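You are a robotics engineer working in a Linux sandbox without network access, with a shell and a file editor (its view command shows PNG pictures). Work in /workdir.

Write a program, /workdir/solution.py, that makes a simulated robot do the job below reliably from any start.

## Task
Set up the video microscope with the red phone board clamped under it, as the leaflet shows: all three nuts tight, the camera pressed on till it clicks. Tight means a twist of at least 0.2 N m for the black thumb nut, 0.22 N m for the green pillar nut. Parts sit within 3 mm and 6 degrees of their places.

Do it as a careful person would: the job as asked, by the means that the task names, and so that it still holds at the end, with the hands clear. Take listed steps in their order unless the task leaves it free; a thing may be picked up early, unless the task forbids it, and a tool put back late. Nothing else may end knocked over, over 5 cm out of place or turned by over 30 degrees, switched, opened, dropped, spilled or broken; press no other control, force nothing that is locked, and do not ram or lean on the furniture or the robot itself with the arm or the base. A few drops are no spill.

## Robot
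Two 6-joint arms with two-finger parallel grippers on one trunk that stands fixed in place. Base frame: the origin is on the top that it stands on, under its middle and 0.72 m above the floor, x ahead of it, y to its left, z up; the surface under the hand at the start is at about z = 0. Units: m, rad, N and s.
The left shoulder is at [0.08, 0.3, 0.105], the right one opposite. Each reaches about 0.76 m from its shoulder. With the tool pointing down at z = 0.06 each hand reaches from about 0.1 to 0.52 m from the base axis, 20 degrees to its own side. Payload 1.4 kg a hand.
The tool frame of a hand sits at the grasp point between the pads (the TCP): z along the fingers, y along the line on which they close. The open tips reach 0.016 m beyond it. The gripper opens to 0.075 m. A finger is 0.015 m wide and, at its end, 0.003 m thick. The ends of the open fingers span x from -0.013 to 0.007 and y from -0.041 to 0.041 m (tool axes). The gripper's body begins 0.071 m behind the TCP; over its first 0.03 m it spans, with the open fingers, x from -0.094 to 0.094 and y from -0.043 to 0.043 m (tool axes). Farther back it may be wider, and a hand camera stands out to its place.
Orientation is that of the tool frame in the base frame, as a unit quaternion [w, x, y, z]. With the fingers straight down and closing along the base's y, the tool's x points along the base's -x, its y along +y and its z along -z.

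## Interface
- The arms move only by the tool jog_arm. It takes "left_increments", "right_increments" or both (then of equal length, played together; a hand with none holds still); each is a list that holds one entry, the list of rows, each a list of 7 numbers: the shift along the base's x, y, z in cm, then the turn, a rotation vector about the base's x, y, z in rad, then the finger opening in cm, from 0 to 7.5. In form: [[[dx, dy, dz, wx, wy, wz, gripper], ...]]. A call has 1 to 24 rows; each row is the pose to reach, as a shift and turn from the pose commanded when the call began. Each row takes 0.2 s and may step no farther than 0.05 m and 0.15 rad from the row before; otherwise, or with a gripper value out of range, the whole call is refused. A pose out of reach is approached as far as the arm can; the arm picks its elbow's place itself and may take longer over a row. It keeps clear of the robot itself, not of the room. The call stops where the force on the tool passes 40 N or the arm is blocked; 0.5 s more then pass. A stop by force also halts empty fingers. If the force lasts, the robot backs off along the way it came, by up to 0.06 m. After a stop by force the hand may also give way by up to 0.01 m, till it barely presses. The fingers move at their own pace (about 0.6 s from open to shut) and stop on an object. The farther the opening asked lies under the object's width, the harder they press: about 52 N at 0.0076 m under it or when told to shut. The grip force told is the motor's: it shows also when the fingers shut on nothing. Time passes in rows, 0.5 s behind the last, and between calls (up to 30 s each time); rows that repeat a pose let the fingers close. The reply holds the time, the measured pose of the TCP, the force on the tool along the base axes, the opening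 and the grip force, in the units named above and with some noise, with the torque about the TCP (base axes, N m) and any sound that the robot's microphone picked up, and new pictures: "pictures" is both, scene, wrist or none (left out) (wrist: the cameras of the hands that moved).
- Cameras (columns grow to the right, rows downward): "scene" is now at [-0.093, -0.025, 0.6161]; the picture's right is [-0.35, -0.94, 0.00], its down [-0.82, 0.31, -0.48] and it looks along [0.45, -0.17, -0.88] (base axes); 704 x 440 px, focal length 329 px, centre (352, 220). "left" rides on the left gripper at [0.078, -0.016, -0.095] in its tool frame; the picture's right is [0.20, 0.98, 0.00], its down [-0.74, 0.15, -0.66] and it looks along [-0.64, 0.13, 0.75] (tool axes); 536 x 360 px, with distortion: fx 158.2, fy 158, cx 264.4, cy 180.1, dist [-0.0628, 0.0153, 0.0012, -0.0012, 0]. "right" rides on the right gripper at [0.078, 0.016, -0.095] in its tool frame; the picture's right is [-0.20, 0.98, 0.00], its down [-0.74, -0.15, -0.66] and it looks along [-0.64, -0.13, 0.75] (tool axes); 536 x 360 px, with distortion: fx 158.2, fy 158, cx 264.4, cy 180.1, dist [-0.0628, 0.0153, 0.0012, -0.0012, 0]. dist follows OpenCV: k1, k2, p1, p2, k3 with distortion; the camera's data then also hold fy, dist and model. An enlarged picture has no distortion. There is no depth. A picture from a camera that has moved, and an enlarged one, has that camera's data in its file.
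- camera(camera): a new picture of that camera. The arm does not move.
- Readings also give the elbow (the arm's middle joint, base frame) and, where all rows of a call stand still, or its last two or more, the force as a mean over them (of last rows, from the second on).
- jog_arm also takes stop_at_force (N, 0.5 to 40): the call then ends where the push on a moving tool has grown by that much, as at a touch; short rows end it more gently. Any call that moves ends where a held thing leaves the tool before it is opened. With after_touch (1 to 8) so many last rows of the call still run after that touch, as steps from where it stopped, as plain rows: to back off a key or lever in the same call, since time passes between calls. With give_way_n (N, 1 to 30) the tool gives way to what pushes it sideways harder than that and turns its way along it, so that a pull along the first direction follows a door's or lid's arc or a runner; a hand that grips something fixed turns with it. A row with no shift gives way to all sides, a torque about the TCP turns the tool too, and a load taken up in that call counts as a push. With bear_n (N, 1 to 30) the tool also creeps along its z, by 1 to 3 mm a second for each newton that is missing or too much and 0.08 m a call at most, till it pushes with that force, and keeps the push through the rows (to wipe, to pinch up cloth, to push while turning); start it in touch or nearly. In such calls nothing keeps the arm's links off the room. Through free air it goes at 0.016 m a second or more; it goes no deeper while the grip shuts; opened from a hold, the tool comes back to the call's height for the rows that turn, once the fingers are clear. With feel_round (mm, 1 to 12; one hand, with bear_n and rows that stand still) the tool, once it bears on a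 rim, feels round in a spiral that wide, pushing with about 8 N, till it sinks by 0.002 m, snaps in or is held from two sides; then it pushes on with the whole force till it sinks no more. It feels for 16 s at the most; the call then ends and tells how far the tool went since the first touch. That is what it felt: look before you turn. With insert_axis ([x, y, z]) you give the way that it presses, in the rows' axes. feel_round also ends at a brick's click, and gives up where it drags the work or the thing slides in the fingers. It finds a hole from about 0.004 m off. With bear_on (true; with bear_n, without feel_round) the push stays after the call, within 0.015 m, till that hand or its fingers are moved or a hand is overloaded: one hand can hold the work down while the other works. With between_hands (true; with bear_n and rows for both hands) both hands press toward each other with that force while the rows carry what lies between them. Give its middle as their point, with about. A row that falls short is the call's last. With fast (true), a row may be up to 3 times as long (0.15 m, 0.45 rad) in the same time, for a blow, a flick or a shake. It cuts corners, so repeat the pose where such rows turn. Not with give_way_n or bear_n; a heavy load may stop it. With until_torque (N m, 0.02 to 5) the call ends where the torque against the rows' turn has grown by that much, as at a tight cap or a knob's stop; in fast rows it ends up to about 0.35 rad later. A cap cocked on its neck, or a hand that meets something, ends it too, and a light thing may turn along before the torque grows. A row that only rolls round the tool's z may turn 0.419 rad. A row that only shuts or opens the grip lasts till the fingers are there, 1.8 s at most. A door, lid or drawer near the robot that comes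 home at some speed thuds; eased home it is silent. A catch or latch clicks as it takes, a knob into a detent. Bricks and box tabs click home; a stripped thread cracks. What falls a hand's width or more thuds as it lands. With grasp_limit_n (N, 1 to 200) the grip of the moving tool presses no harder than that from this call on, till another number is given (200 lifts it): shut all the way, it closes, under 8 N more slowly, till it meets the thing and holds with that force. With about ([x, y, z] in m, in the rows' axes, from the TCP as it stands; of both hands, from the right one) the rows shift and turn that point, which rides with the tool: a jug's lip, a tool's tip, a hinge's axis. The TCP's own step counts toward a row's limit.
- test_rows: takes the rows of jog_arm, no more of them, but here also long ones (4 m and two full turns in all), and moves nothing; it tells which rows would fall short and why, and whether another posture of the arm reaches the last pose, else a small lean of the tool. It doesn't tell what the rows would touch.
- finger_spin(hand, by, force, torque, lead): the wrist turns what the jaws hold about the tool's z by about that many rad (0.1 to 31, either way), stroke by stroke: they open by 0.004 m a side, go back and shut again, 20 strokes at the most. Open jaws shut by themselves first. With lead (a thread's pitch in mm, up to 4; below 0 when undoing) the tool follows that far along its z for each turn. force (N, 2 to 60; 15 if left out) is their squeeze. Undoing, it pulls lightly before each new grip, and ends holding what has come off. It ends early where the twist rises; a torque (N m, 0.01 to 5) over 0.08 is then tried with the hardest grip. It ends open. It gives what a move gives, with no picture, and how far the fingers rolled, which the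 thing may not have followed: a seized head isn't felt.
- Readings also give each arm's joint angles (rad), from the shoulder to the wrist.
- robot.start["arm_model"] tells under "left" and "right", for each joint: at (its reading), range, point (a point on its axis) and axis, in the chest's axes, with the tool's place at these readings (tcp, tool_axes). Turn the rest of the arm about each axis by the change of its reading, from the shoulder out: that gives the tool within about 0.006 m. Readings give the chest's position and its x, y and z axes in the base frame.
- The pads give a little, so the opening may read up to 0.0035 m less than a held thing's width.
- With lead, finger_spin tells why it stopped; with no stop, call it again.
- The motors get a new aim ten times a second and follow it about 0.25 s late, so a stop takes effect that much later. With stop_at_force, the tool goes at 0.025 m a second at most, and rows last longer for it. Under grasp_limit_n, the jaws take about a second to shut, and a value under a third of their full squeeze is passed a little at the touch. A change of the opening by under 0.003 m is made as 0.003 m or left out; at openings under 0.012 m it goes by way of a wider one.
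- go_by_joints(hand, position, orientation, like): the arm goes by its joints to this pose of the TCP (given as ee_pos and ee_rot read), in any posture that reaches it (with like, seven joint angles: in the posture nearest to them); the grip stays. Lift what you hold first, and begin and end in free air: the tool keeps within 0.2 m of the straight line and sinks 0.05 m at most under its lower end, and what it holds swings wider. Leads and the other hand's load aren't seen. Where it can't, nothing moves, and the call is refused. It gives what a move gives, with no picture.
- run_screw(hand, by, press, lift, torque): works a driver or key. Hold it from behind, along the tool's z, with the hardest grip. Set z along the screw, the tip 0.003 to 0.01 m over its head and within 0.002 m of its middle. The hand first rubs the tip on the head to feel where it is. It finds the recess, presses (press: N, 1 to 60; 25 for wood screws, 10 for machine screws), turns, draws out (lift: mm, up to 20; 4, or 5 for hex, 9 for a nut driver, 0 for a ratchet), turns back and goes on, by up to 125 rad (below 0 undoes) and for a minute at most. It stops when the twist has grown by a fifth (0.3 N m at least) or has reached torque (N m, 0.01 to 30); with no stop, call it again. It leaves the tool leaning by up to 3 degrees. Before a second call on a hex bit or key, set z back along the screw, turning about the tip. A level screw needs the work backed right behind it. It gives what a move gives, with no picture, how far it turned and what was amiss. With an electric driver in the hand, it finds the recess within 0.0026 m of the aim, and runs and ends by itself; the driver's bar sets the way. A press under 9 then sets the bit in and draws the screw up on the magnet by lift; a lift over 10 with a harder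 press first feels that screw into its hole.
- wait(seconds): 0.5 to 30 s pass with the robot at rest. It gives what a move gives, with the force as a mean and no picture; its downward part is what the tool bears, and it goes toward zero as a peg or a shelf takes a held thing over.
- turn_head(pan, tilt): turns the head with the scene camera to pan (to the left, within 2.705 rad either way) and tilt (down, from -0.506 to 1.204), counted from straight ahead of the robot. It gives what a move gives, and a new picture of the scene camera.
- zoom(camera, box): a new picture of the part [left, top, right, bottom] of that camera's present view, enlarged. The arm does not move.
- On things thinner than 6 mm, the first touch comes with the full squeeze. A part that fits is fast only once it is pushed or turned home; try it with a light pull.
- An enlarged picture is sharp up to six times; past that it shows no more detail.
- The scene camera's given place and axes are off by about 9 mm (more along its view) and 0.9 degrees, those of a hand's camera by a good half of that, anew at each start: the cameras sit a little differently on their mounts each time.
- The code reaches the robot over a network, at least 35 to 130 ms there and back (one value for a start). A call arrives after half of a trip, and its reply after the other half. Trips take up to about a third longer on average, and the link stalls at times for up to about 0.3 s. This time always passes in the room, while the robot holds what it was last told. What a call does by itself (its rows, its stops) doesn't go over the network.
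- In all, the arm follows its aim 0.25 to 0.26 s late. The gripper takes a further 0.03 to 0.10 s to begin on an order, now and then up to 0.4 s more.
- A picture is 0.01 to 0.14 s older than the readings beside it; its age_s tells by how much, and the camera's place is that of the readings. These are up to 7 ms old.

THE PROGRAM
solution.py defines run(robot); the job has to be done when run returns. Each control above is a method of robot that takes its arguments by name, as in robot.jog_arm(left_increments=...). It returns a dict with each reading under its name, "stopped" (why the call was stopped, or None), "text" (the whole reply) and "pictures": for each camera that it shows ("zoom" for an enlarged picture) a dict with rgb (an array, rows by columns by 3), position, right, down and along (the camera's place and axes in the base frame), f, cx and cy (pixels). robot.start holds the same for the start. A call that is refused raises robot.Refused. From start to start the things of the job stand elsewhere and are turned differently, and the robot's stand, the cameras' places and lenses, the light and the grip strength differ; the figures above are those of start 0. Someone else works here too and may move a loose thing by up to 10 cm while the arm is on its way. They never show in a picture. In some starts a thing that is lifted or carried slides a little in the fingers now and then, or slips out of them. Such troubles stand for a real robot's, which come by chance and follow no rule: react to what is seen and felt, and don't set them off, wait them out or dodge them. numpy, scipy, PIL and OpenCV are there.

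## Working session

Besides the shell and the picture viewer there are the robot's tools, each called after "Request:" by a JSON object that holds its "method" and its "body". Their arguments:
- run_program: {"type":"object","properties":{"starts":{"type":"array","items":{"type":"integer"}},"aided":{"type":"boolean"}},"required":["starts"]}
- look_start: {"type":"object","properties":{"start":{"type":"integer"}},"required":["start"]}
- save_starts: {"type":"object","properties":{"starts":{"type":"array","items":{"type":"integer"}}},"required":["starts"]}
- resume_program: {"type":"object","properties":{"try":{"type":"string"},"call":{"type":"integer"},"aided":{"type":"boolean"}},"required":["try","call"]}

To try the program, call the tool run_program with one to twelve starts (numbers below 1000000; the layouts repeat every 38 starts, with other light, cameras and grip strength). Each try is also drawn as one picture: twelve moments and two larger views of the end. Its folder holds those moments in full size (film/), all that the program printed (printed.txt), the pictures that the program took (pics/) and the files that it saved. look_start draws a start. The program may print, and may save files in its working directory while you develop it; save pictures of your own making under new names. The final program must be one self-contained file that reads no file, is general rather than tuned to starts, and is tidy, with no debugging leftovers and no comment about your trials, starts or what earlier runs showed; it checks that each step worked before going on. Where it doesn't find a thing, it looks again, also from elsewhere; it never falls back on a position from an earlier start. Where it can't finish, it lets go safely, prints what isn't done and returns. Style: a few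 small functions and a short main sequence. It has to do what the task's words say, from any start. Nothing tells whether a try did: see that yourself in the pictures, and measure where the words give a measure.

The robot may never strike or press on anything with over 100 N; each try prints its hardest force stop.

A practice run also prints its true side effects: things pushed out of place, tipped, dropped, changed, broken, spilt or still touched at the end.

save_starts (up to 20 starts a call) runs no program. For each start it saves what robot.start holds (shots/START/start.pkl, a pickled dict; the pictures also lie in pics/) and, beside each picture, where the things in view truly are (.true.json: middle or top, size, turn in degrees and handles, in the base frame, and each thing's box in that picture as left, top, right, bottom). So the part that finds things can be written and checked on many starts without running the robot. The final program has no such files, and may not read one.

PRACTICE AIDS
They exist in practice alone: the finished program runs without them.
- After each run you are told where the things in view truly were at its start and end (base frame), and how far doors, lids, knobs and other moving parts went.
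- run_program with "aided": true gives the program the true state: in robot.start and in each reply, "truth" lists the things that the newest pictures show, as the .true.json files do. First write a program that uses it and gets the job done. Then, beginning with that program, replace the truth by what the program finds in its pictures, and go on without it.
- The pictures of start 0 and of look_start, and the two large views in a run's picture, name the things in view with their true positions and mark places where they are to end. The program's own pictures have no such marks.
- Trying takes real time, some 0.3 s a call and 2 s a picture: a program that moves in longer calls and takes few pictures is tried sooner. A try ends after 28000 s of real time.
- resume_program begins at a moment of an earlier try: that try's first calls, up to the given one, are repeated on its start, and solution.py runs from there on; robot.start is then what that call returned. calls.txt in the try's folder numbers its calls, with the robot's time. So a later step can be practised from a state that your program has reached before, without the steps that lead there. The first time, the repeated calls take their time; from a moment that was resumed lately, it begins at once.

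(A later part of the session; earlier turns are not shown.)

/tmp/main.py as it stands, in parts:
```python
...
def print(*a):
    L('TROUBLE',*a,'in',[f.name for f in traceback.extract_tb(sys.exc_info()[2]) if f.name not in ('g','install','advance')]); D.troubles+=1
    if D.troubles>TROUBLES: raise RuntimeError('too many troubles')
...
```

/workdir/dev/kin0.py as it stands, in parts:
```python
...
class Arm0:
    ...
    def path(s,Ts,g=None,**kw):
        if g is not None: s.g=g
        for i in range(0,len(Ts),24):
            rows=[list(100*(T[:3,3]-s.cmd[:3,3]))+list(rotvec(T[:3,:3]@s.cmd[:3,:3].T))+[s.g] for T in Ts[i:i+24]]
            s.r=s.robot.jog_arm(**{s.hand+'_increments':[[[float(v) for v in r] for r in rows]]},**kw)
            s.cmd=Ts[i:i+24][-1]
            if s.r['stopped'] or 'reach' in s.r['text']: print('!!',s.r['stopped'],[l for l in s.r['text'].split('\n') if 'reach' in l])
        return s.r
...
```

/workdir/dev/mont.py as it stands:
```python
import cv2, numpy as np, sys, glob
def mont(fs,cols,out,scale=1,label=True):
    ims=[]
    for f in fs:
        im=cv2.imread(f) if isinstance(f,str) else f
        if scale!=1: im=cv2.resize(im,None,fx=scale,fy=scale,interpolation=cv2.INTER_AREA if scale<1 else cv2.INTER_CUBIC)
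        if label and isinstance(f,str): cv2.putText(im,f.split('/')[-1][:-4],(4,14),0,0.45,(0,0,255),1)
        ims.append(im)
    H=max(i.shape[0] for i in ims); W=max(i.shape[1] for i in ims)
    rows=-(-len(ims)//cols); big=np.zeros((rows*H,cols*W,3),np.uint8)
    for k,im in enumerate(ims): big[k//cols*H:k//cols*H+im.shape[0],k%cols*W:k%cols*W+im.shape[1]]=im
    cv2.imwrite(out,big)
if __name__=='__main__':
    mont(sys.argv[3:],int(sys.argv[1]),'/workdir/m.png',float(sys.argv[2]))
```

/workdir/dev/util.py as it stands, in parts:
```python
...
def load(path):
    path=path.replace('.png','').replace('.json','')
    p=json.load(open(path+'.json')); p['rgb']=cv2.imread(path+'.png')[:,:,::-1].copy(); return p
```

View /workdir/m.png

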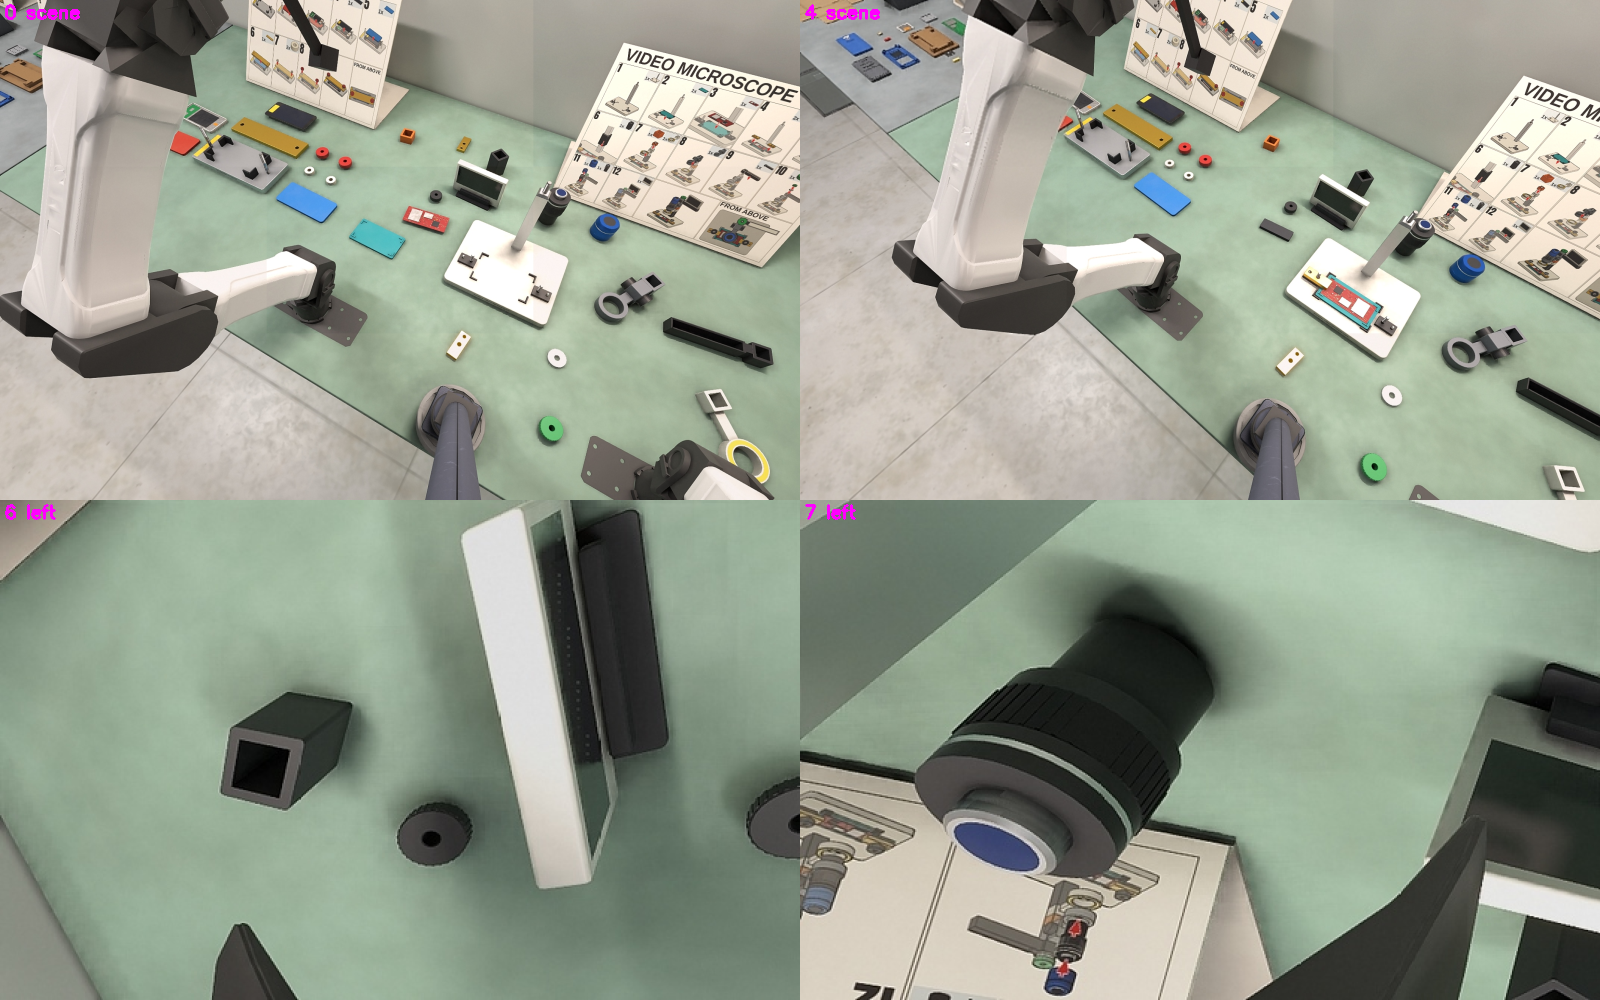

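```bash
cd /workdir && awk -F'[][ ]' '$2>=89 && $2<=112' runs/040_start2/dbg.txt | cut -c1-170 | grep -v "find merit" | head -40; awk -F'[][ ]' '$2>=830 && $2<=905' runs/040_start4/dbg.txt | cut -c1-170 | grep -v "find merit" | head -70
```

```text
[89 150s] see#52 s stand: ok sc 0.96 n 382 moved (0.1 0.0 0.0 | -0.1 -0.1 0.1) sd (0.2 0.2 0.3 | 0.2 0.2 0.2) px/mm 1.5
[89 150s] see#53 s teal cradle: ok sc 0.95 n 146 moved (-0.1 0.4 0.6 | -0.1 -0.1 0.2) sd (0.3 0.4 0.5 | 0.3 0.4 0.3) px/mm 1.4
[90 150s] RESULT teal cradle True (0.1 0.2 0.5 | -0.1 0.4 -0.1) TRUE [16. 23.]
[90 150s] CHECKPOINT 1 90
[90 150s] ===== red phone board right pinch 0 tilt -10s14 drop 0 sweep 0 cost 3.5  from [342.  79.   8.] cpu 0
[94 162s]   grip (65.5,) width 65.0 squeeze 0.0
[97 169s] see#54 r red phone board: ok sc 0.94 n 454 moved (-0.2 3.4 6.6 | -0.0 -0.6 0.5) sd (3.0 2.7 2.8 | 0.6 0.6 1.3) px/mm 2.9
[98 172s]   settle r 1 calls, miss (-0.8 -0.4 -1.5 | -0.3 0.2 0.2) F [-2.9 -2.4 -0.8] sag 
[99 172s] see#55 r red phone board: ok sc 0.93 n 422 moved (-1.0 1.5 0.8 | -0.2 -0.1 0.2) sd (1.4 1.3 0.7 | 0.3 0.4 1.2) px/mm 2.9
[100 174s]   settle r 1 calls, miss (0.2 0.6 0.4 | 0.1 0.0 0.1) F [ 0.5 -1.8  0.5] sag 
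[101 176s] MOVED red phone board [353.  84.   9.] [0.003, 0.016]
[101 176s]   grip (0, 200) width 0.0 squeeze 38.5
[101 176s] TROUBLE the fingers did not shut on the red phone board; trying again in ['fetch', 'take_hold']
[102 178s]   grip (65.5,) width 65.8 squeeze 0.0
[102 178s] ===== red phone board left pinch 0 tilt 10s-14 drop 0 sweep 0 cost 3.9  from [341.  82.   8.] cpu 0
[106 188s]   grip (65.5,) width 66.5 squeeze 0.1
[109 194s] see#56 l red phone board: NO sc 0.32 n 475 moved (8.5 -5.0 5.8 | -0.8 -1.1 -0.8) sd (3.0 2.8 2.0 | 0.5 0.6 1.3) px/mm 3.1
[109 194s] TROUBLE the red phone board is not where it was; trying again in ['fetch']
[110 196s] SEARCH red phone board
[112 196s] FOUND red phone board [370.  78.   8.] views 1
[112 196s] TROUBLE no hand can take the red phone board as it lies
[112 196s] SKIP red phone board
[112 196s] CHECKPOINT 2 112
[112 196s] ===== left gold clamp right pinch 0 tilt 0 drop 0 sweep 0 cost 0.5  from [258.  54.  -0.] cpu 0
[830 1659s] see#417 s zoom lens: ok sc 0.96 n 327 moved (-0.4 -0.2 -0.1 | -0.1 -0.4 -0.2) sd (0.2 0.2 0.2 | 0.2 0.2 0.6) px/mm 3.2
[830 1659s] see#418 s blue camera: ok sc 0.76 n 360 moved (-0.4 -0.2 -0.3 | -0.1 -0.2 0.6) sd (0.5 0.3 0.5 | 0.3 0.4 1.0) px/mm 3.5
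[831 1659s] RESULT blue camera True (-0.1 -0.1 -0.4 | -0.1 0.3 0.8) TRUE [170. 210.]
[831 1659s] CHECKPOINT 15 831
[831 1659s] ===== monitor left pinch 1 tilt 70 drop 0 sweep 0 cost 1.1  from [162. -17.   0.] cpu 0
[834 1667s]   grip (27,) width 27.4 squeeze 0.1
[836 1673s] see#419 l monitor: ok sc 0.65 n 175 moved (1.9 10.8 -1.9 | 0.2 0.9 -1.0) sd (3.5 2.8 3.0 | 0.4 0.6 2.6) px/mm 2.5
[836 1673s] TROUBLE the monitor is not where it was; trying again in ['fetch']
[836 1673s] ===== monitor left pinch 4 tilt 60 drop 0 sweep 0 cost 1.1  from [166.  -5.   0.] cpu 0
[838 1676s] FAR #420 l monitor 0.00/0 -> 0.83/185 (7.8 -2.5 3.8 | -0.5 -0.4 -3.5)
[838 1676s] see#420 l monitor: ok sc 0.83 n 185 moved (7.8 -2.5 3.8 | -0.5 -0.4 -3.5) sd (12.2 12.1 1.6 | 0.4 0.4 11.5) px/mm 2.4
[839 1678s]   settle l 1 calls, miss (0.3 1.7 -0.2 | 0.5 0.3 0.3) F [-0.6 -0.2 -1.2] sag 
[840 1678s] see#421 l monitor: ok sc 0.48 n 182 moved (-0.1 1.1 0.1 | 0.1 -0.1 -0.9) sd (1.7 1.8 1.3 | 0.3 0.4 1.2) px/mm 2.4
[841 1681s] MOVED small white monitor [163. -37.  39.] [0.0, 0.078]
[842 1683s]   settle l 2 calls, miss (0.5 0.4 0.1 | 0.1 0.0 0.2) F [ 0.5 -0.2  0.3] sag [ -4.   2.   2. -17.  -1.  -4.]
[843 1685s]   grip (0, 200) width 0.0 squeeze 37.8
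[843 1685s] TROUBLE the fingers did not shut on the monitor; trying again in ['fetch', 'take_hold']
[844 1686s]   grip (27,) width 26.9 squeeze 0.1
[844 1686s] ===== monitor left pinch 0 tilt 70 drop 0 sweep 0 cost 1.4  from [172.  -4.   0.] cpu 0
[846 1690s] see#422 l monitor: ok sc 0.50 n 174 moved (0.5 -4.9 0.8 | -0.2 -0.3 0.4) sd (1.9 1.9 1.5 | 0.3 0.4 1.2) px/mm 2.0
[847 1693s] MOVED small white monitor [162. -64.  39.] [0.0, 0.078]
[847 1693s]   settle l 1 calls, miss (1.1 1.5 0.2 | 0.2 0.2 0.2) F [ 0.  -0.2 -0.4] sag 
[848 1693s] see#423 l monitor: NO sc 0.38 n 209 moved (-0.0 -2.6 2.5 | -0.4 -0.7 1.0) sd (1.8 1.6 1.3 | 0.3 0.4 1.2) px/mm 2.0
[848 1693s] TROUBLE the monitor is not where it was; trying again in ['fetch']
[849 1695s] SEARCH monitor
[865 1709s] FOUND monitor [163. -61.   0.] views 3
[865 1709s] ===== monitor left pinch 1 tilt 70 drop 0 sweep 0 cost 1.6  from [163. -61.   0.] cpu 0
[868 1720s] see#424 l monitor: ok sc 0.87 n 177 moved (1.0 -0.9 -1.4 | 0.2 0.4 0.2) sd (2.9 2.3 3.2 | 0.5 0.5 1.3) px/mm 2.3
[869 1723s]   settle l 1 calls, miss (0.7 1.5 0.1 | 0.1 0.3 0.0) F [0.7 0.2 0.2] sag 
[870 1723s] see#425 l monitor: ok sc 0.73 n 186 moved (-0.2 -0.6 -0.1 | 0.1 0.4 0.0) sd (1.7 1.7 1.4 | 0.3 0.3 1.2) px/mm 2.3
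[872 1728s]   settle l 2 calls, miss (1.2 0.5 0.2 | -0.1 -0.0 0.3) F [-0.4  0.2  0.3] sag [ -4.   4.   2. -13.  -3.   0.]
[873 1730s]   grip (0, 200) width 13.4 squeeze 52.0
[875 1731s] see#426 l monitor: ok sc 0.92 n 147 moved (-0.7 -0.4 0.5 | -0.6 0.6 -0.1) sd (0.5 1.5 1.2 | 1.1 0.4 0.4) px/mm 2.2
[876 1731s] see#427 s monitor: ok sc 1.00 n 249 moved (-1.8 1.7 0.6 | 0.2 -0.0 -0.1) sd (1.8 1.5 1.9 | 0.5 0.4 0.4) px/mm 3.4
[876 1731s] in hand (-0.1 -0.6 0.1 | 0.2 -0.3 -0.3)
[878 1737s] see#428 l stand: NO sc 0.00 n 0 moved (0.0 0.0 0.0 | 0.0 0.0 0.0) sd (3.7 2.6 2.6 | 0.4 0.5 0.5) px/mm 6.4
[879 1737s] see#429 s stand: ok sc 0.91 n 386 moved (-1.0 0.5 0.3 | -0.3 0.0 -0.0) sd (0.6 0.6 0.4 | 0.2 0.2 0.2) px/mm 1.7
[880 1737s] see#430 l stand: NO sc 0.00 n 0 moved (0.0 0.0 0.0 | 0.0 0.0 0.0) sd (3.7 2.6 2.6 | 0.4 0.5 0.5) px/mm 7.7
[880 1737s] see#431 l monitor bracket: ok sc 0.71 n 58 moved (0.6 -0.8 3.7 | -1.2 0.4 0.2) sd (2.7 2.0 3.0 | 0.5 0.5 0.5) px/mm 1.9
[880 1737s] see#432 l monitor: ok sc 0.77 n 140 moved (0.2 -0.6 -0.0 | -0.2 -0.2 0.3) sd (0.4 1.0 0.7 | 0.8 0.3 0.3) px/mm 1.5
[882 1739s] see#433 s stand: NO sc 0.00 n 0 moved (0.0 0.0 0.0 | 0.0 0.0 0.0) sd (0.6 0.6 0.4 | 0.2 0.2 0.2) px/mm 2.6
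[882 1739s] see#434 s monitor bracket: ok sc 0.57 n 274 moved (-1.3 -1.1 -1.5 | -0.7 -0.0 1.1) sd (0.5 0.6 0.5 | 0.2 0.2 0.2) px/mm 2.5
[882 1739s] see#435 s monitor: ok sc 0.90 n 329 moved (0.2 -2.9 3.1 | -0.8 0.2 -0.8) sd (0.4 0.9 0.5 | 0.4 0.3 0.3) px/mm 2.6
[885 1747s]   settle l 3 calls, miss (-0.2 0.1 -0.9 | 0.0 -0.1 -0.1) F [ 1.  -0.9 -1.6] sag [ -4. -12.   2. -33.   2.  -0.]
[886 1747s] see#436 l stand: NO sc 0.00 n 0 moved (0.0 0.0 0.0 | 0.0 0.0 0.0) sd (1.9 1.3 1.2 | 0.3 0.3 0.3) px/mm 6.2
[887 1747s] see#437 s stand: ok sc 0.96 n 413 moved (-0.7 -2.1 -0.2 | -0.1 -0.0 -0.1) sd (0.3 0.3 0.3 | 0.2 0.2 0.2) px/mm 1.5
[888 1747s] see#438 l stand: NO sc 0.00 n 0 moved (0.0 0.0 0.0 | 0.0 0.0 0.0) sd (1.9 1.3 1.2 | 0.3 0.4 0.4) px/mm 7.4
[888 1747s] see#439 l monitor bracket: ok sc 0.63 n 44 moved (1.4 2.5 -0.4 | -0.1 0.5 0.5) sd (1.5 1.2 1.3 | 0.3 0.4 0.4) px/mm 2.0
[888 1747s] see#440 l monitor: ok sc 0.77 n 134 moved (0.8 1.1 -4.1 | 1.0 -0.4 0.4) sd (0.4 1.0 0.8 | 0.8 0.4 0.4) px/mm 1.6
[889 1747s] see#441 s stand: NO sc 0.00 n 0 moved (0.0 0.0 0.0 | 0.0 0.0 0.0) sd (0.3 0.2 0.4 | 0.2 0.2 0.2) px/mm 2.7
[889 1747s] see#442 s monitor bracket: ok sc 0.60 n 292 moved (-0.9 -0.6 0.3 | -1.0 -0.4 0.8) sd (0.4 0.4 0.4 | 0.2 0.2 0.3) px/mm 2.6
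[889 1747s] FAR #443 s monitor 0.33/377 -> 0.87/376 (-0.2 1.9 4.0 | -0.5 0.2 0.0)
[889 1747s] see#443 s monitor: ok sc 0.87 n 376 moved (-0.2 1.9 4.0 | -0.5 0.2 0.0) sd (0.7 14.7 11.6 | 11.5 0.4 0.6) px/mm 2.8
[891 1752s]   settle l 2 calls, miss (-0.3 -0.1 0.2 | -0.1 -0.1 0.0) F [-1.2  1.7 -2.5] sag [ -4. -11.   3. -33.   2.  -1.]
[892 1757s] WIGGLE monitor ros (0.4 0.9 10.0 | 0.3 0.3 0.5) level 19.0 rest 0.0 F [ 2.6 -2.   0.5]
[893 1759s]     slide: off (-1.2 -0.2 5.4 | -0.1 0.1 0.3) aim [ 1.6  0.7 -5.1] F [ 1.9 -1.7  0.7] T  w 13.4
[894 1760s]     slide: off (0.2 0.2 4.6 | -0.9 -0.2 0.4) aim [-0.9 -1.3 -7. ] F [ 1.9 -1.5  2.3] T  w 13.4
[895 1765s] ROCK monitor ros (1.2 0.6 3.5 | -1.4 -0.6 0.9) level 19.0 rest 0.0 F [-2.1  3.1 -2.4]
[896 1766s]     slide: off (2.1 0.7 3.2 | -2.0 -0.9 1.1) aim [-0.4 -0.7 -5.8] F [-2.2  2.2 -0.5] T  w 13.4
[897 1771s] ROCK monitor ros (1.7 0.1 3.6 | -2.5 -1.4 1.3) level 19.0 rest 0.0 F [ 1.3 -1.1 -1. ]
[898 1772s]     slide: off (1.0 -0.4 3.0 | -3.0 -1.5 1.5) aim [ 0.9 -0.1 -5.7] F [ 0.9 -0.2  1.5] T  w 13.4
[899 1777s] ROCK monitor ros (3.1 0.7 3.0 | -3.4 -2.0 2.1) level 19.0 rest 0.0 F [-2.2  1.9 -1.5]
[900 1778s]     slide: off (2.0 -0.3 4.1 | -4.0 -2.2 1.9) aim [ 1.2  0.4 -6.7] F [ 1.1 -0.4  0.8] T  w 13.4
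[901 1783s] ROCK monitor ros (3.0 -0.5 4.1 | -4.7 -2.4 2.4) level 19.0 rest 0.0 F [ 0.   1.1 -2. ]
[901 1783s] TROUBLE the monitor does not go down; trying again in ['deliver', 'slide']
[903 1785s]   grip (22,) width 21.6 squeeze 0.1
[905 1787s] see#444 l monitor bracket: ok sc 0.52 n 99 moved (3.3 0.5 -5.1 | 0.5 -0.0 1.0) sd (1.5 1.0 1.6 | 0.3 0.4 0.3) px/mm 2.0
[905 1787s] see#445 l monitor: ok sc 0.72 n 114 moved (0.5 -0.0 2.1 | -1.2 -0.1 1.8) sd (0.8 0.7 1.2 | 1.2 1.2 1.2) px/mm 1.6
```

```bash
cd /workdir && cat dev/src/15_models.py dev/src/30_kin.py
```

```text
# ---------------------------------------------------------------- the kit

WHITE, BLACK, STEEL, GREY = (228, 230, 230), (62, 62, 68), (185, 188, 194), (118, 125, 145)
TEAL, RED, GOLD, ORANGE = (60, 160, 175), (160, 65, 65), (215, 185, 90), (210, 110, 55)
GREEN, BLUE, YELLOW, BRIGHT = (40, 140, 72), (30, 72, 158), (235, 215, 95), (250, 255, 255)
PILLAR_X, PILLAR_TOP, STUD_Y, STUD_TOP = 83.0, 199.0, 66.0, 46.5


def corner_guides(inner, outer, start, z0, z1, colour):
    """The four L-shaped guides round a seat."""
    legs = (inner[0], outer[0], start[1], outer[1]), (start[0], outer[0], inner[1], outer[1])
    return [Solid(rect(sx * x0, sx * x1, sy * y0, sy * y1), z0, z1, colour, fillet=0.3)
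            for sx in (1, -1) for sy in (1, -1) for x0, x1, y0, y1 in legs]


def pin(radius, x, y, z0, z1):
    return Solid(disc(radius, x, y), z0, z1, STEEL, edges=False)


def sleeve(height, colour):
    return Solid(square(30, 2), 0, height, colour, holes=[(square(20.5), 0)], fillet=0.1)


def nut(radius, hub, bore, colour):
    return Shape([Solid(disc(radius), 5, 15, colour, holes=[(disc(bore), 0)], fillet=0.3), Solid(disc(hub), 0, 5, colour)])


def stand_shape():
    """Its origin is on the table under the middle of the board's seat, and x points at the pillar."""
    solids = [Solid(rect(-55, 105, -100, 100, 10), 0, 16, WHITE, fillet=1.5),
              *corner_guides((29.2, 52.7), (31.5, 55.5), (16.5, 40.5), 16, 20.6, BLACK),
              Solid(square(20, 0, PILLAR_X), 16, 172, (235, 238, 242), metal=True),
              Solid(square(20, 0, PILLAR_X), 172, 177, (200, 203, 210), top=square(14, 0, PILLAR_X), edges=False),
              pin(4, PILLAR_X, 0, 177, PILLAR_TOP)]
    for side in (1, -1):
        solids += [Solid(rect(-10, 10, 57.1 * side, 90 * side), 16, 22.6, BLACK, fillet=0.3),
                   pin(3, 0, STUD_Y * side, 22.6, STUD_TOP), pin(2.5, 0, 83 * side, 22.6, 30)]
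    return Shape(solids)


STAND = stand_shape()
CRADLE = Shape([Solid(rect(-28, 28, -52, 52, 3), 0, 5, TEAL, fillet=0.3),
                *corner_guides((20.25, 46.2), (23.4, 49.4), (13.3, 39.2), 5, 7, TEAL)])
BOARD = Shape([Solid(rect(-19.9, 19.9, -46, 46, 1.5), 0, 1.7, RED, fillet=0.2), Solid(rect(-14.3, 15.1, 11.7, 35.5), 1.7, 2.6, STEEL),
               Solid(rect(2.5, 15.2, -12.3, 6.6), 1.7, 2.6, STEEL), Solid(rect(-12.8, 1.4, -30.4, -15.9), 1.7, 2.2, BLACK)])
CLAMP = Shape([Solid(rect(-10, 10, -25, 24), 0, 8, GOLD, holes=[(disc(3.6), 0), (disc(3, 0, 17), 0)], fillet=0.3)])
THUMB_NUT, PILLAR_NUT = nut(13.1, 8, 3.3, BLACK), nut(17.1, 11, 4.3, GREEN)
LONG_SPACER, SHORT_SPACER = Shape([sleeve(55, BLACK)]), Shape([sleeve(20, ORANGE)])
WASHER = Shape([Solid(disc(16), 0, 5, (195, 198, 208), holes=[(disc(4.6), 0)], fillet=0.3)])
LAMP = Shape([sleeve(22, WHITE), Solid(rect(-56, -15, -8, 8), 0, 12, WHITE, fillet=0.8),
              Solid(disc(29, -PILLAR_X), 0, 16, WHITE, holes=[(disc(18.9, -PILLAR_X), 0)], fillet=0.5),
              Solid(disc(26.9, -PILLAR_X), 16, 16.2, YELLOW, holes=[(disc(20.9, -PILLAR_X), 16)])])
FOCUS_ARM = Shape([sleeve(40, GREY), Solid(rect(-42, -15, -13, 13), 0, 40, GREY, fillet=1.5),
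                   Solid(rect(-60, -42, -9, 9), 0, 18, GREY, fillet=0.5),
                   Solid(disc(26, -PILLAR_X), 0, 18, GREY, holes=[(disc(18.4, -PILLAR_X), 0)], fillet=0.1),
                   Solid(disc(12), -25, 25, BLACK, at=pose((-29, 0, 22), rx(PI / 2)))])
BRACKET = Shape([sleeve(24, BLACK), Solid(rect(-8, 8, -26, -15), 0, 24, BLACK, fillet=0.5),
                 Solid(rect(-10.4, 10.4, -143, -26), 0, 24, BLACK, holes=[(rect(-7.6, 7.6, -140, -28.6), 5)], fillet=0.3)])
LENS = Shape([Solid(disc(18), 0, 35, BLACK), Solid(disc(22), 35, 66.8, BLACK), Solid(disc(22), 66.8, 69.4, BRIGHT),
              Solid(disc(22), 69.4, 75.5, BLACK, fillet=0.3), Solid(disc(12.4), 75.5, 84, BLACK),
              Solid(disc(12.4), 84, 86, STEEL, top=disc(9.7)), Solid(disc(9), 86, 86.1, (45, 55, 125))])
CAMERA = Shape([Solid(disc(22), 0, 26.1, BLUE), Solid(disc(22), 26.1, 27.6, BRIGHT), Solid(disc(22), 27.6, 36, BLUE),
                Solid(disc(22), 36, 40, BLUE, top=disc(19)), Solid(disc(12), 40, 40.1, (80, 80, 88))])
MONITOR = Shape([Solid(rect(-7, 7, -55, 55), 0, 78, WHITE, fillet=2), Solid(rect(-7.2, -7, -48.8, 48.8), 23.9, 73.7, (55, 65, 62))])
BLOCK = Shape([Solid(rect(-13, 13, -42, 42, 3), 0, 8, BLACK, fillet=0.5)])
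HOLDER = Shape([Solid(rect(-18, 18, -40, 40, 2), 0, 4, BLACK, fillet=0.4),
                *[Solid(rect(7.7 * side, 11 * side, -35, 35), 4, 17, BLACK, fillet=0.4) for side in (1, -1)]])


# ---------------------------------------------------------------- the robot's own shape

FINGER = np.array([[-62, -95, 3.5, 30], [-45, -59.5, 3, 21.9], [-10.9, -27.8, 0.4, 7.8], [16, -5.3, 0, 3.2]])
FINGER_EDGE, TIP = 7.0, 16.0        # FINGER's rows: z, least x, inner and outer face; its other edge is straight


@lru_cache(maxsize=64)
def fingers(opening, grown=0.0):
    """The two fingers in the tool frame."""
    solids = []
    for side in (1, -1):
        levels = [rect(x - grown, FINGER_EDGE + grown, side * (opening / 2 + inner), side * (opening / 2 + outer + grown))
                  for _, x, inner, outer in FINGER]
        solids += [Solid(levels[k], FINGER[k, 0], FINGER[k + 1, 0] + grown * (k == 2), (50, 50, 54), top=levels[k + 1],
                         fillet=0.8, edges=k > 0 and not grown) for k in range(3)]
    return Shape(solids)


def bar(radius, z0, z1, x=0.0, y=0.0, at=None):
    return Solid(square(2 * radius, radius / 2) + (x, y), z0, z1, BLACK, at=at, edges=False)


PALM = Shape([Solid(rect(-99, 9, -48, 48), -112, -60, BLACK, edges=False), bar(33, -170, -112, -44), bar(44, -255, -165, -44),
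              Solid(rect(9, 100, -28, 28), -122, -97, BLACK, edges=False)])
UPPER_LINK, FORE_LINK = Shape([bar(36, -32, 190), bar(50, 190, 305)]), Shape([bar(36, -25, 285, -55)])
FOOT = Shape([bar(40, 0, 135), Solid(rect(-37, 37, -101, 101), 0, 8, BLACK, edges=False)])
FOOT_ZONE, COLUMN_ZONE = Zone((0, -68, 42), (0, 68, 42), 42), Zone((0, 0, 60), (0, 0, 100), 58)    # the robot keeps out of these
MAST = Shape([bar(54, 0, 15), bar(38, 15, 70), bar(24, 50, 560, at=pose(R=ry(-0.31)))]), pose((14, 0, 0))


@lru_cache(maxsize=64)
def hand_balls(opening, camera_y):
    """Balls (x, y, z, radius) that fill the gripper and its camera, in the tool frame."""
    balls = []
    for z in (14.4, 9, 2, -6, -15, -25, -37, -50):
        x, inner, outer = (np.interp(z, FINGER[:, 0], FINGER[:, k]) for k in (1, 2, 3))
        r = (outer - inner) / 2
        balls += [(u, side * (opening / 2 + inner + r), z, r) for side in (1, -1)
                  for u in np.linspace(x + r, FINGER_EDGE - r, 3 if z > 0 else 5)]
    balls += [(x, y, -77, 15) for x in np.linspace(-82, -8, 5) for y in (-30, -10, 10, 30)]
    balls += [(x, side * (opening / 2 + 16), -64, 12) for x in (-83, -44, -5) for side in (1, -1)]
    balls += [(-44, 0, -112, 32), (-44, 0, -145, 32), (-82, 0, -102, 14), (-44, 0, -180, 44)]
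    return np.array(balls + [(79, camera_y, -97, 13), (92, camera_y, -117, 13), (58, camera_y / 2, -110, 14), (26, 0, -110, 14)])


# ---------------------------------------------------------------- kinematics

SIDE = {'left': 1, 'right': -1}
UPPER_ARM, FOREARM, FOREARM_BEND, WRIST, HAND = 264.0, 252.2, 0.2405, 74.0, np.array([44.0, 0.0, 166.3])
Q_LOW = np.array([-2.58, -1.535, 0.035, -1.535, -1.535, -2.059])
Q_HIGH = np.array([2.58, 2.059, 3.054, 1.535, 1.535, 2.059])


def links(hand, q):
    """The shoulder, elbow, wrist and hand points, and the tool's pose, at these joint angles."""
    R = rz(q[0])
    shoulder = np.array([60, 300 * SIDE[hand], 105]) + 20 * R[:, 0]
    elbow = shoulder + UPPER_ARM * (R @ ry(q[1])[:, 2])
    wrist = elbow + FOREARM * (R @ ry(q[1] + q[2] - FOREARM_BEND)[:, 2])
    R = R @ ry(q[1] + q[2] + q[3])
    root = wrist + WRIST * R[:, 2]
    R = R @ rx(q[4]) @ rz(q[5])
    return shoulder, elbow, wrist, root, pose(root + R @ HAND, R)


def fk(hand, q):
    return links(hand, q)[4]


def ik(hand, T):
    """Joint angles for that tool pose (limits are not checked), or None out of reach."""
    w = T[:3, 3] - T[:3, :3] @ HAND - (60, 300 * SIDE[hand], 105)
    turn = math.atan2(w[1], w[0])
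    M = rz(-turn) @ T[:3, :3]
    pitch = math.atan2(M[0, 2], M[2, 2]) % (2 * PI)
    out, up = math.hypot(w[0], w[1]) - 20 - WRIST * math.sin(pitch), w[2] - WRIST * math.cos(pitch)
    c = (out * out + up * up - UPPER_ARM ** 2 - FOREARM ** 2) / (2 * UPPER_ARM * FOREARM)
    if abs(c) > 1:
        return None
    bend = math.acos(c)
    lean = math.atan2(out, up) - math.atan2(FOREARM * math.sin(bend), UPPER_ARM + FOREARM * c)
    bend += FOREARM_BEND
    return np.array([turn, lean, bend, pitch - lean - bend, -math.asin(np.clip(M[1, 2], -1, 1)), math.atan2(M[1, 0], M[1, 1])])


def jacobian(hand, q):
    """The tool's move (shift, turn) for each joint's turn."""
    shoulder, elbow, wrist, root, T = links(hand, q)
    R = rz(q[0])
    axes = np.array([UP, R[:, 1], R[:, 1], R[:, 1], R @ ry(q[1] + q[2] + q[3])[:, 0], T[:3, 2]])
    points = np.array([shoulder - 20 * R[:, 0], shoulder, elbow, wrist, root, root])
    return np.c_[np.cross(axes, T[:3, 3] - points), axes].T
```

```bash
cd /workdir && cat > /tmp/v2.py <<'E'
import pickle,sys,cv2,numpy as np
sys.path.insert(0,'/workdir/dev')
from mont import mont
V=pickle.load(open('runs/040_start15/views.pkl','rb'))
ims=[]
for k,box in ((0,(380,190,480,250)),(4,(490,265,610,340))):
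    im=cv2.imdecode(V[k]['rgb'],1); s=im.shape[1]/800; x0,y0,x1,y1=[int(v*s) for v in box]
    ims.append(cv2.resize(im[y0:y1,x0:x1],(600,375),interpolation=cv2.INTER_CUBIC))
im=cv2.imread('leaf.png'); print(im.shape); ims.append(cv2.resize(im,(600,375)))
mont(ims,3,'/workdir/m.png')
E
python3 /tmp/v2.py; grep -n "phone board" runs/040_start15/dbg.txt | head -12 | cut -c1-170;  grep -n "phone board" runs/040_start6/dbg.txt | head -12 | cut -c1-170; ls pics | head -30
```

```text
(1132, 1270, 3)
12:[26 16s] see#3 s red phone board: ok sc 0.83 n 276 moved (0.3 -0.0 0.9 | 0.1 -0.1 0.2) sd (0.4 0.3 0.6 | 0.2 0.2 0.3) px/mm 1.5
106:[85 142s] ===== red phone board left pinch 0 tilt 0 drop 0 sweep 0 cost 0.9  from [341. 199.   8.] cpu 0
108:[90 155s] see#53 l red phone board: ok sc 0.90 n 456 moved (1.8 -5.2 0.2 | -0.6 -0.7 0.2) sd (3.0 2.3 1.9 | 0.5 0.6 1.3) px/mm 2.8
110:[92 158s] see#54 l red phone board: ok sc 0.89 n 451 moved (0.1 -1.5 -0.2 | 0.2 -0.2 -0.2) sd (1.3 1.3 0.7 | 0.3 0.3 1.2) px/mm 2.9
113:[97 166s] see#55 l red phone board: ok sc 0.92 n 443 moved (0.1 -0.8 0.1 | 0.2 -0.1 -0.1) sd (0.2 0.7 1.0 | 1.1 0.4 0.4) px/mm 2.9
114:[98 166s] see#56 s red phone board: ok sc 0.90 n 269 moved (0.1 2.5 0.6 | 0.4 -0.8 -0.1) sd (1.3 1.2 0.9 | 0.4 0.4 0.5) px/mm 2.6
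119:[102 176s] see#60 l red phone board: ok sc 0.92 n 439 moved (0.0 0.2 0.3 | -0.2 -0.0 0.2) sd (0.2 0.4 0.6 | 0.8 0.4 0.3) px/mm 2.9
122:[103 176s] see#63 s red phone board: ok sc 0.85 n 251 moved (0.0 -0.6 -0.9 | 0.2 0.5 0.1) sd (0.2 0.3 0.4 | 0.3 0.3 0.3) px/mm 3.0
127:[106 179s] see#67 l red phone board: ok sc 0.90 n 439 moved (0.0 0.5 0.6 | -0.1 0.0 -0.0) sd (0.2 0.3 0.6 | 0.8 0.4 0.3) px/mm 2.9
130:[107 179s] see#70 s red phone board: ok sc 0.83 n 243 moved (-0.0 -0.5 -0.6 | 0.0 0.6 0.0) sd (0.2 0.2 0.4 | 0.3 0.3 0.3) px/mm 3.0
136:[113 191s] see#72 l red phone board: ok sc 0.98 n 513 moved (0.0 0.9 1.4 | 0.5 1.3 0.2) sd (0.7 0.7 1.2 | 1.2 1.2 1.2) px/mm 2.5
138:[114 191s] see#74 s red phone board: ok sc 0.91 n 352 moved (-0.4 -0.7 -1.3 | -0.4 -1.1 0.4) sd (0.3 0.3 0.6 | 0.4 0.5 0.3) px/mm 2.9
12:[26 16s] see#3 s red phone board: ok sc 0.87 n 227 moved (-0.2 -0.2 0.4 | 0.0 -0.3 0.1) sd (0.5 0.3 0.5 | 0.2 0.2 0.3) px/mm 1.2
126:[105 200s] ===== red phone board left pinch 0 tilt 10 drop 0 sweep 0 cost 0.9  from [395. 112.   8.] cpu 0
128:[111 216s] see#61 l red phone board: ok sc 0.96 n 449 moved (-2.3 -2.8 1.1 | 1.1 -0.5 0.1) sd (2.9 2.7 2.2 | 0.5 0.6 1.3) px/mm 3.0
130:[113 219s] see#62 l red phone board: ok sc 0.97 n 454 moved (0.7 1.2 0.4 | 0.4 -0.2 0.3) sd (1.3 1.4 0.7 | 0.3 0.3 1.2) px/mm 3.2
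133:[117 225s] see#63 l red phone board: ok sc 0.92 n 457 moved (-0.3 0.7 0.2 | 0.2 0.2 0.1) sd (0.2 0.7 1.0 | 1.1 0.4 0.4) px/mm 3.3
134:[118 225s] see#64 s red phone board: ok sc 0.83 n 258 moved (-0.2 0.3 -0.2 | 0.0 -0.5 -0.7) sd (1.3 1.4 0.9 | 0.4 0.4 0.5) px/mm 2.8
139:[121 233s] see#68 l red phone board: ok sc 0.92 n 459 moved (-0.1 0.2 0.2 | 0.1 0.1 0.1) sd (0.2 0.4 0.6 | 0.8 0.4 0.3) px/mm 3.3
142:[122 233s] see#71 s red phone board: ok sc 0.87 n 241 moved (-0.0 -0.3 -0.3 | -0.2 -0.1 0.0) sd (0.2 0.3 0.4 | 0.3 0.3 0.3) px/mm 2.9
147:[125 236s] see#75 l red phone board: ok sc 0.88 n 456 moved (-0.1 0.3 0.3 | 0.0 0.0 0.0) sd (0.2 0.3 0.6 | 0.8 0.3 0.3) px/mm 3.3
150:[126 236s] see#78 s red phone board: ok sc 0.82 n 241 moved (-0.2 -0.2 -0.2 | 0.1 -0.2 -0.1) sd (0.2 0.3 0.3 | 0.3 0.3 0.3) px/mm 2.8
156:[132 248s] see#80 l red phone board: ok sc 0.99 n 461 moved (0.7 -0.0 1.3 | -0.3 -1.0 1.4) sd (0.7 0.7 1.2 | 1.2 1.2 1.2) px/mm 2.7
158:[133 248s] see#82 s red phone board: ok sc 0.98 n 298 moved (0.1 -0.4 0.1 | -0.2 0.2 0.1) sd (0.3 0.4 0.5 | 0.3 0.5 0.3) px/mm 2.7
```

View /workdir/m.png

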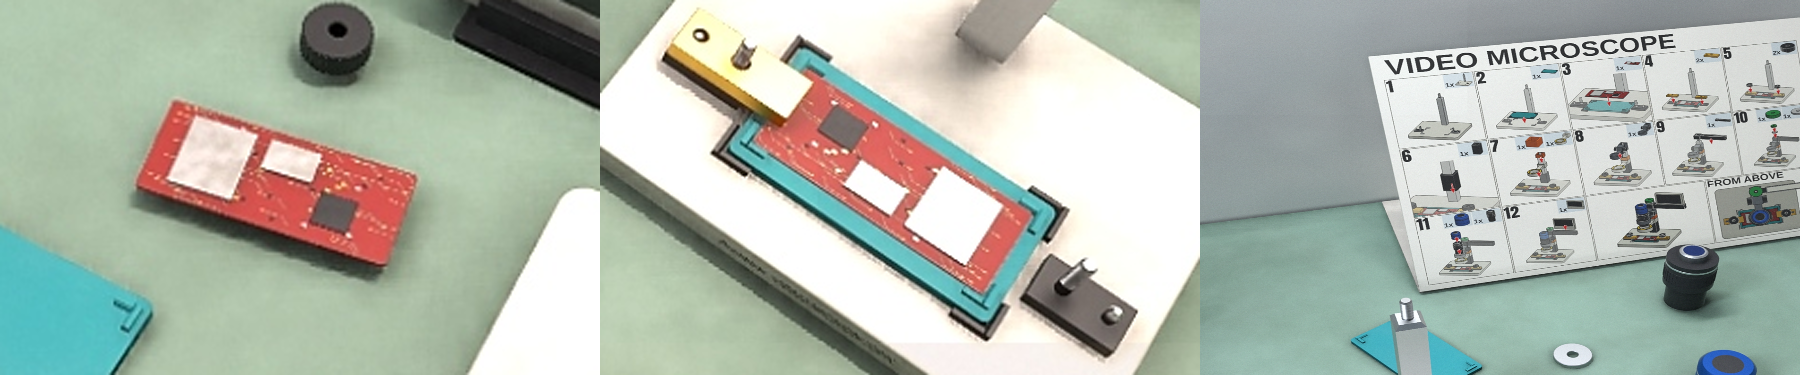

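View /workdir/leaf.png

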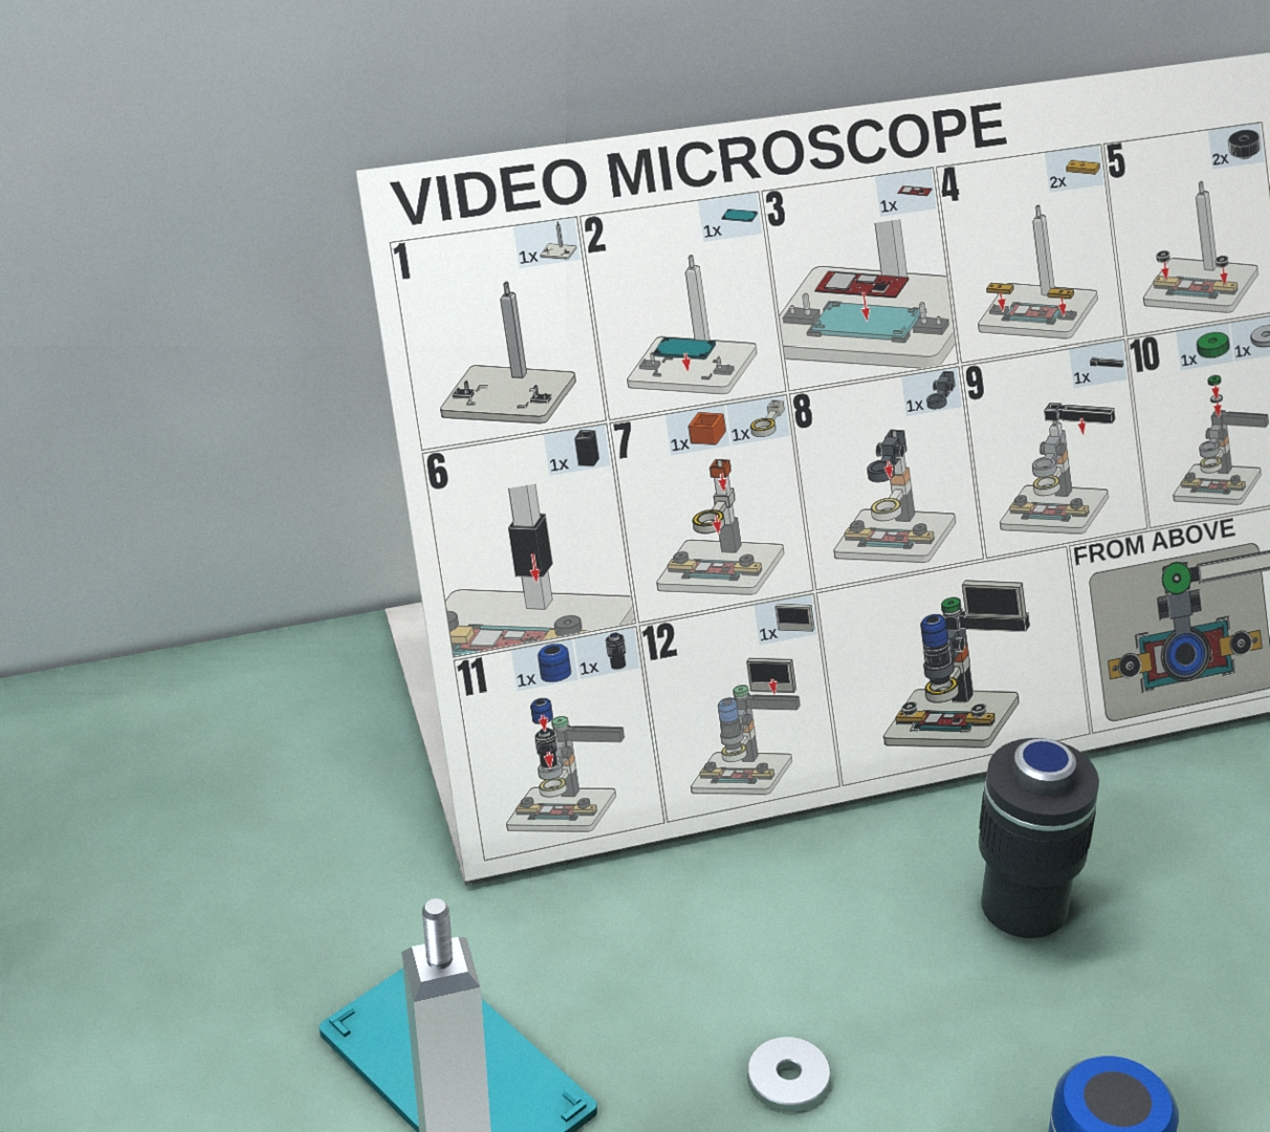

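```bash
cd /workdir/runs/040_start4 && python3 ../../dev/mont.py 3 0.9 s0419.jpg s0420.jpg s0421.jpg s0422.jpg s0424.jpg s0431.jpg s0435.jpg s0440.jpg s0443.jpg; awk -F'[][ ]' '$2>=471 && $2<=494' dbg.txt | cut -c1-170 | grep -v "find merit" | head -20; cd /workdir
```

```text
[471 961s] RESULT ring lamp True (0.2 0.2 1.0 | -0.9 -1.6 0.3) TRUE [68. 95.]
[471 961s] CHECKPOINT 8 471
[471 961s] ===== monitor right pinch 3 tilt 40 drop 0 sweep 0 cost 0.6 STOPOVER [160.1 -20. ] from [507.  44.   4.] cpu 4
[473 969s]   grip (27,) width 27.1 squeeze 0.1
[475 984s] see#240 r monitor: ok sc 0.62 n 240 moved (-0.0 0.4 2.1 | -0.1 0.1 -0.3) sd (2.9 2.8 3.1 | 0.4 0.6 1.3) px/mm 2.2
[476 987s]   settle r 1 calls, miss (-1.8 1.1 -3.2 | -0.0 0.0 1.0) F [ 1.   0.6 -0.1] sag 
[477 987s] see#241 r monitor: ok sc 0.55 n 199 moved (-1.1 1.8 -0.5 | 0.1 0.2 0.1) sd (1.4 1.6 0.7 | 0.3 0.3 1.2) px/mm 2.2
[480 995s]   settle r 3 calls, miss (0.4 -0.0 -2.0 | -0.1 -0.0 0.0) F [-2.4 -1.6 -1.3] sag [-2. -3. -5.  3.  5. 16.]
[481 996s]   grip (0, 200) width 13.4 squeeze 52.1
[483 998s] see#242 r monitor: ok sc 0.96 n 142 moved (0.1 1.0 0.6 | 0.0 0.2 0.1) sd (0.4 1.0 1.0 | 1.1 0.5 0.4) px/mm 2.1
[484 998s] see#243 s monitor: ok sc 1.00 n 210 moved (0.3 -2.2 -0.7 | -0.1 -0.5 0.1) sd (1.5 1.6 1.3 | 0.4 0.4 0.4) px/mm 2.7
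[484 998s] in hand (-2.5 0.1 -0.0 | 0.0 -0.5 -0.0)
[487 1006s] see#244 r monitor: ok sc 0.96 n 101 moved (-0.1 -0.1 -0.1 | -0.1 0.2 -0.1) sd (0.2 0.3 0.2 | 0.3 0.2 0.2) px/mm 2.1
[490 1013s]   settle r 3 calls, miss (0.3 -0.2 -0.5 | -0.1 -0.2 -0.0) F [ 0.1  0.2 -1.1] sag [-4. -9. -5. -7.  4. 12.]
[493 1017s]   grip (22,) width 21.6 squeeze 0.1
[494 1018s] ===== orange spacer left pinch 0 tilt 50s14 drop 0 sweep 0 cost 3.2 STOPOVER [410.  70.] from [639. -23.  -0.] cpu 3
```

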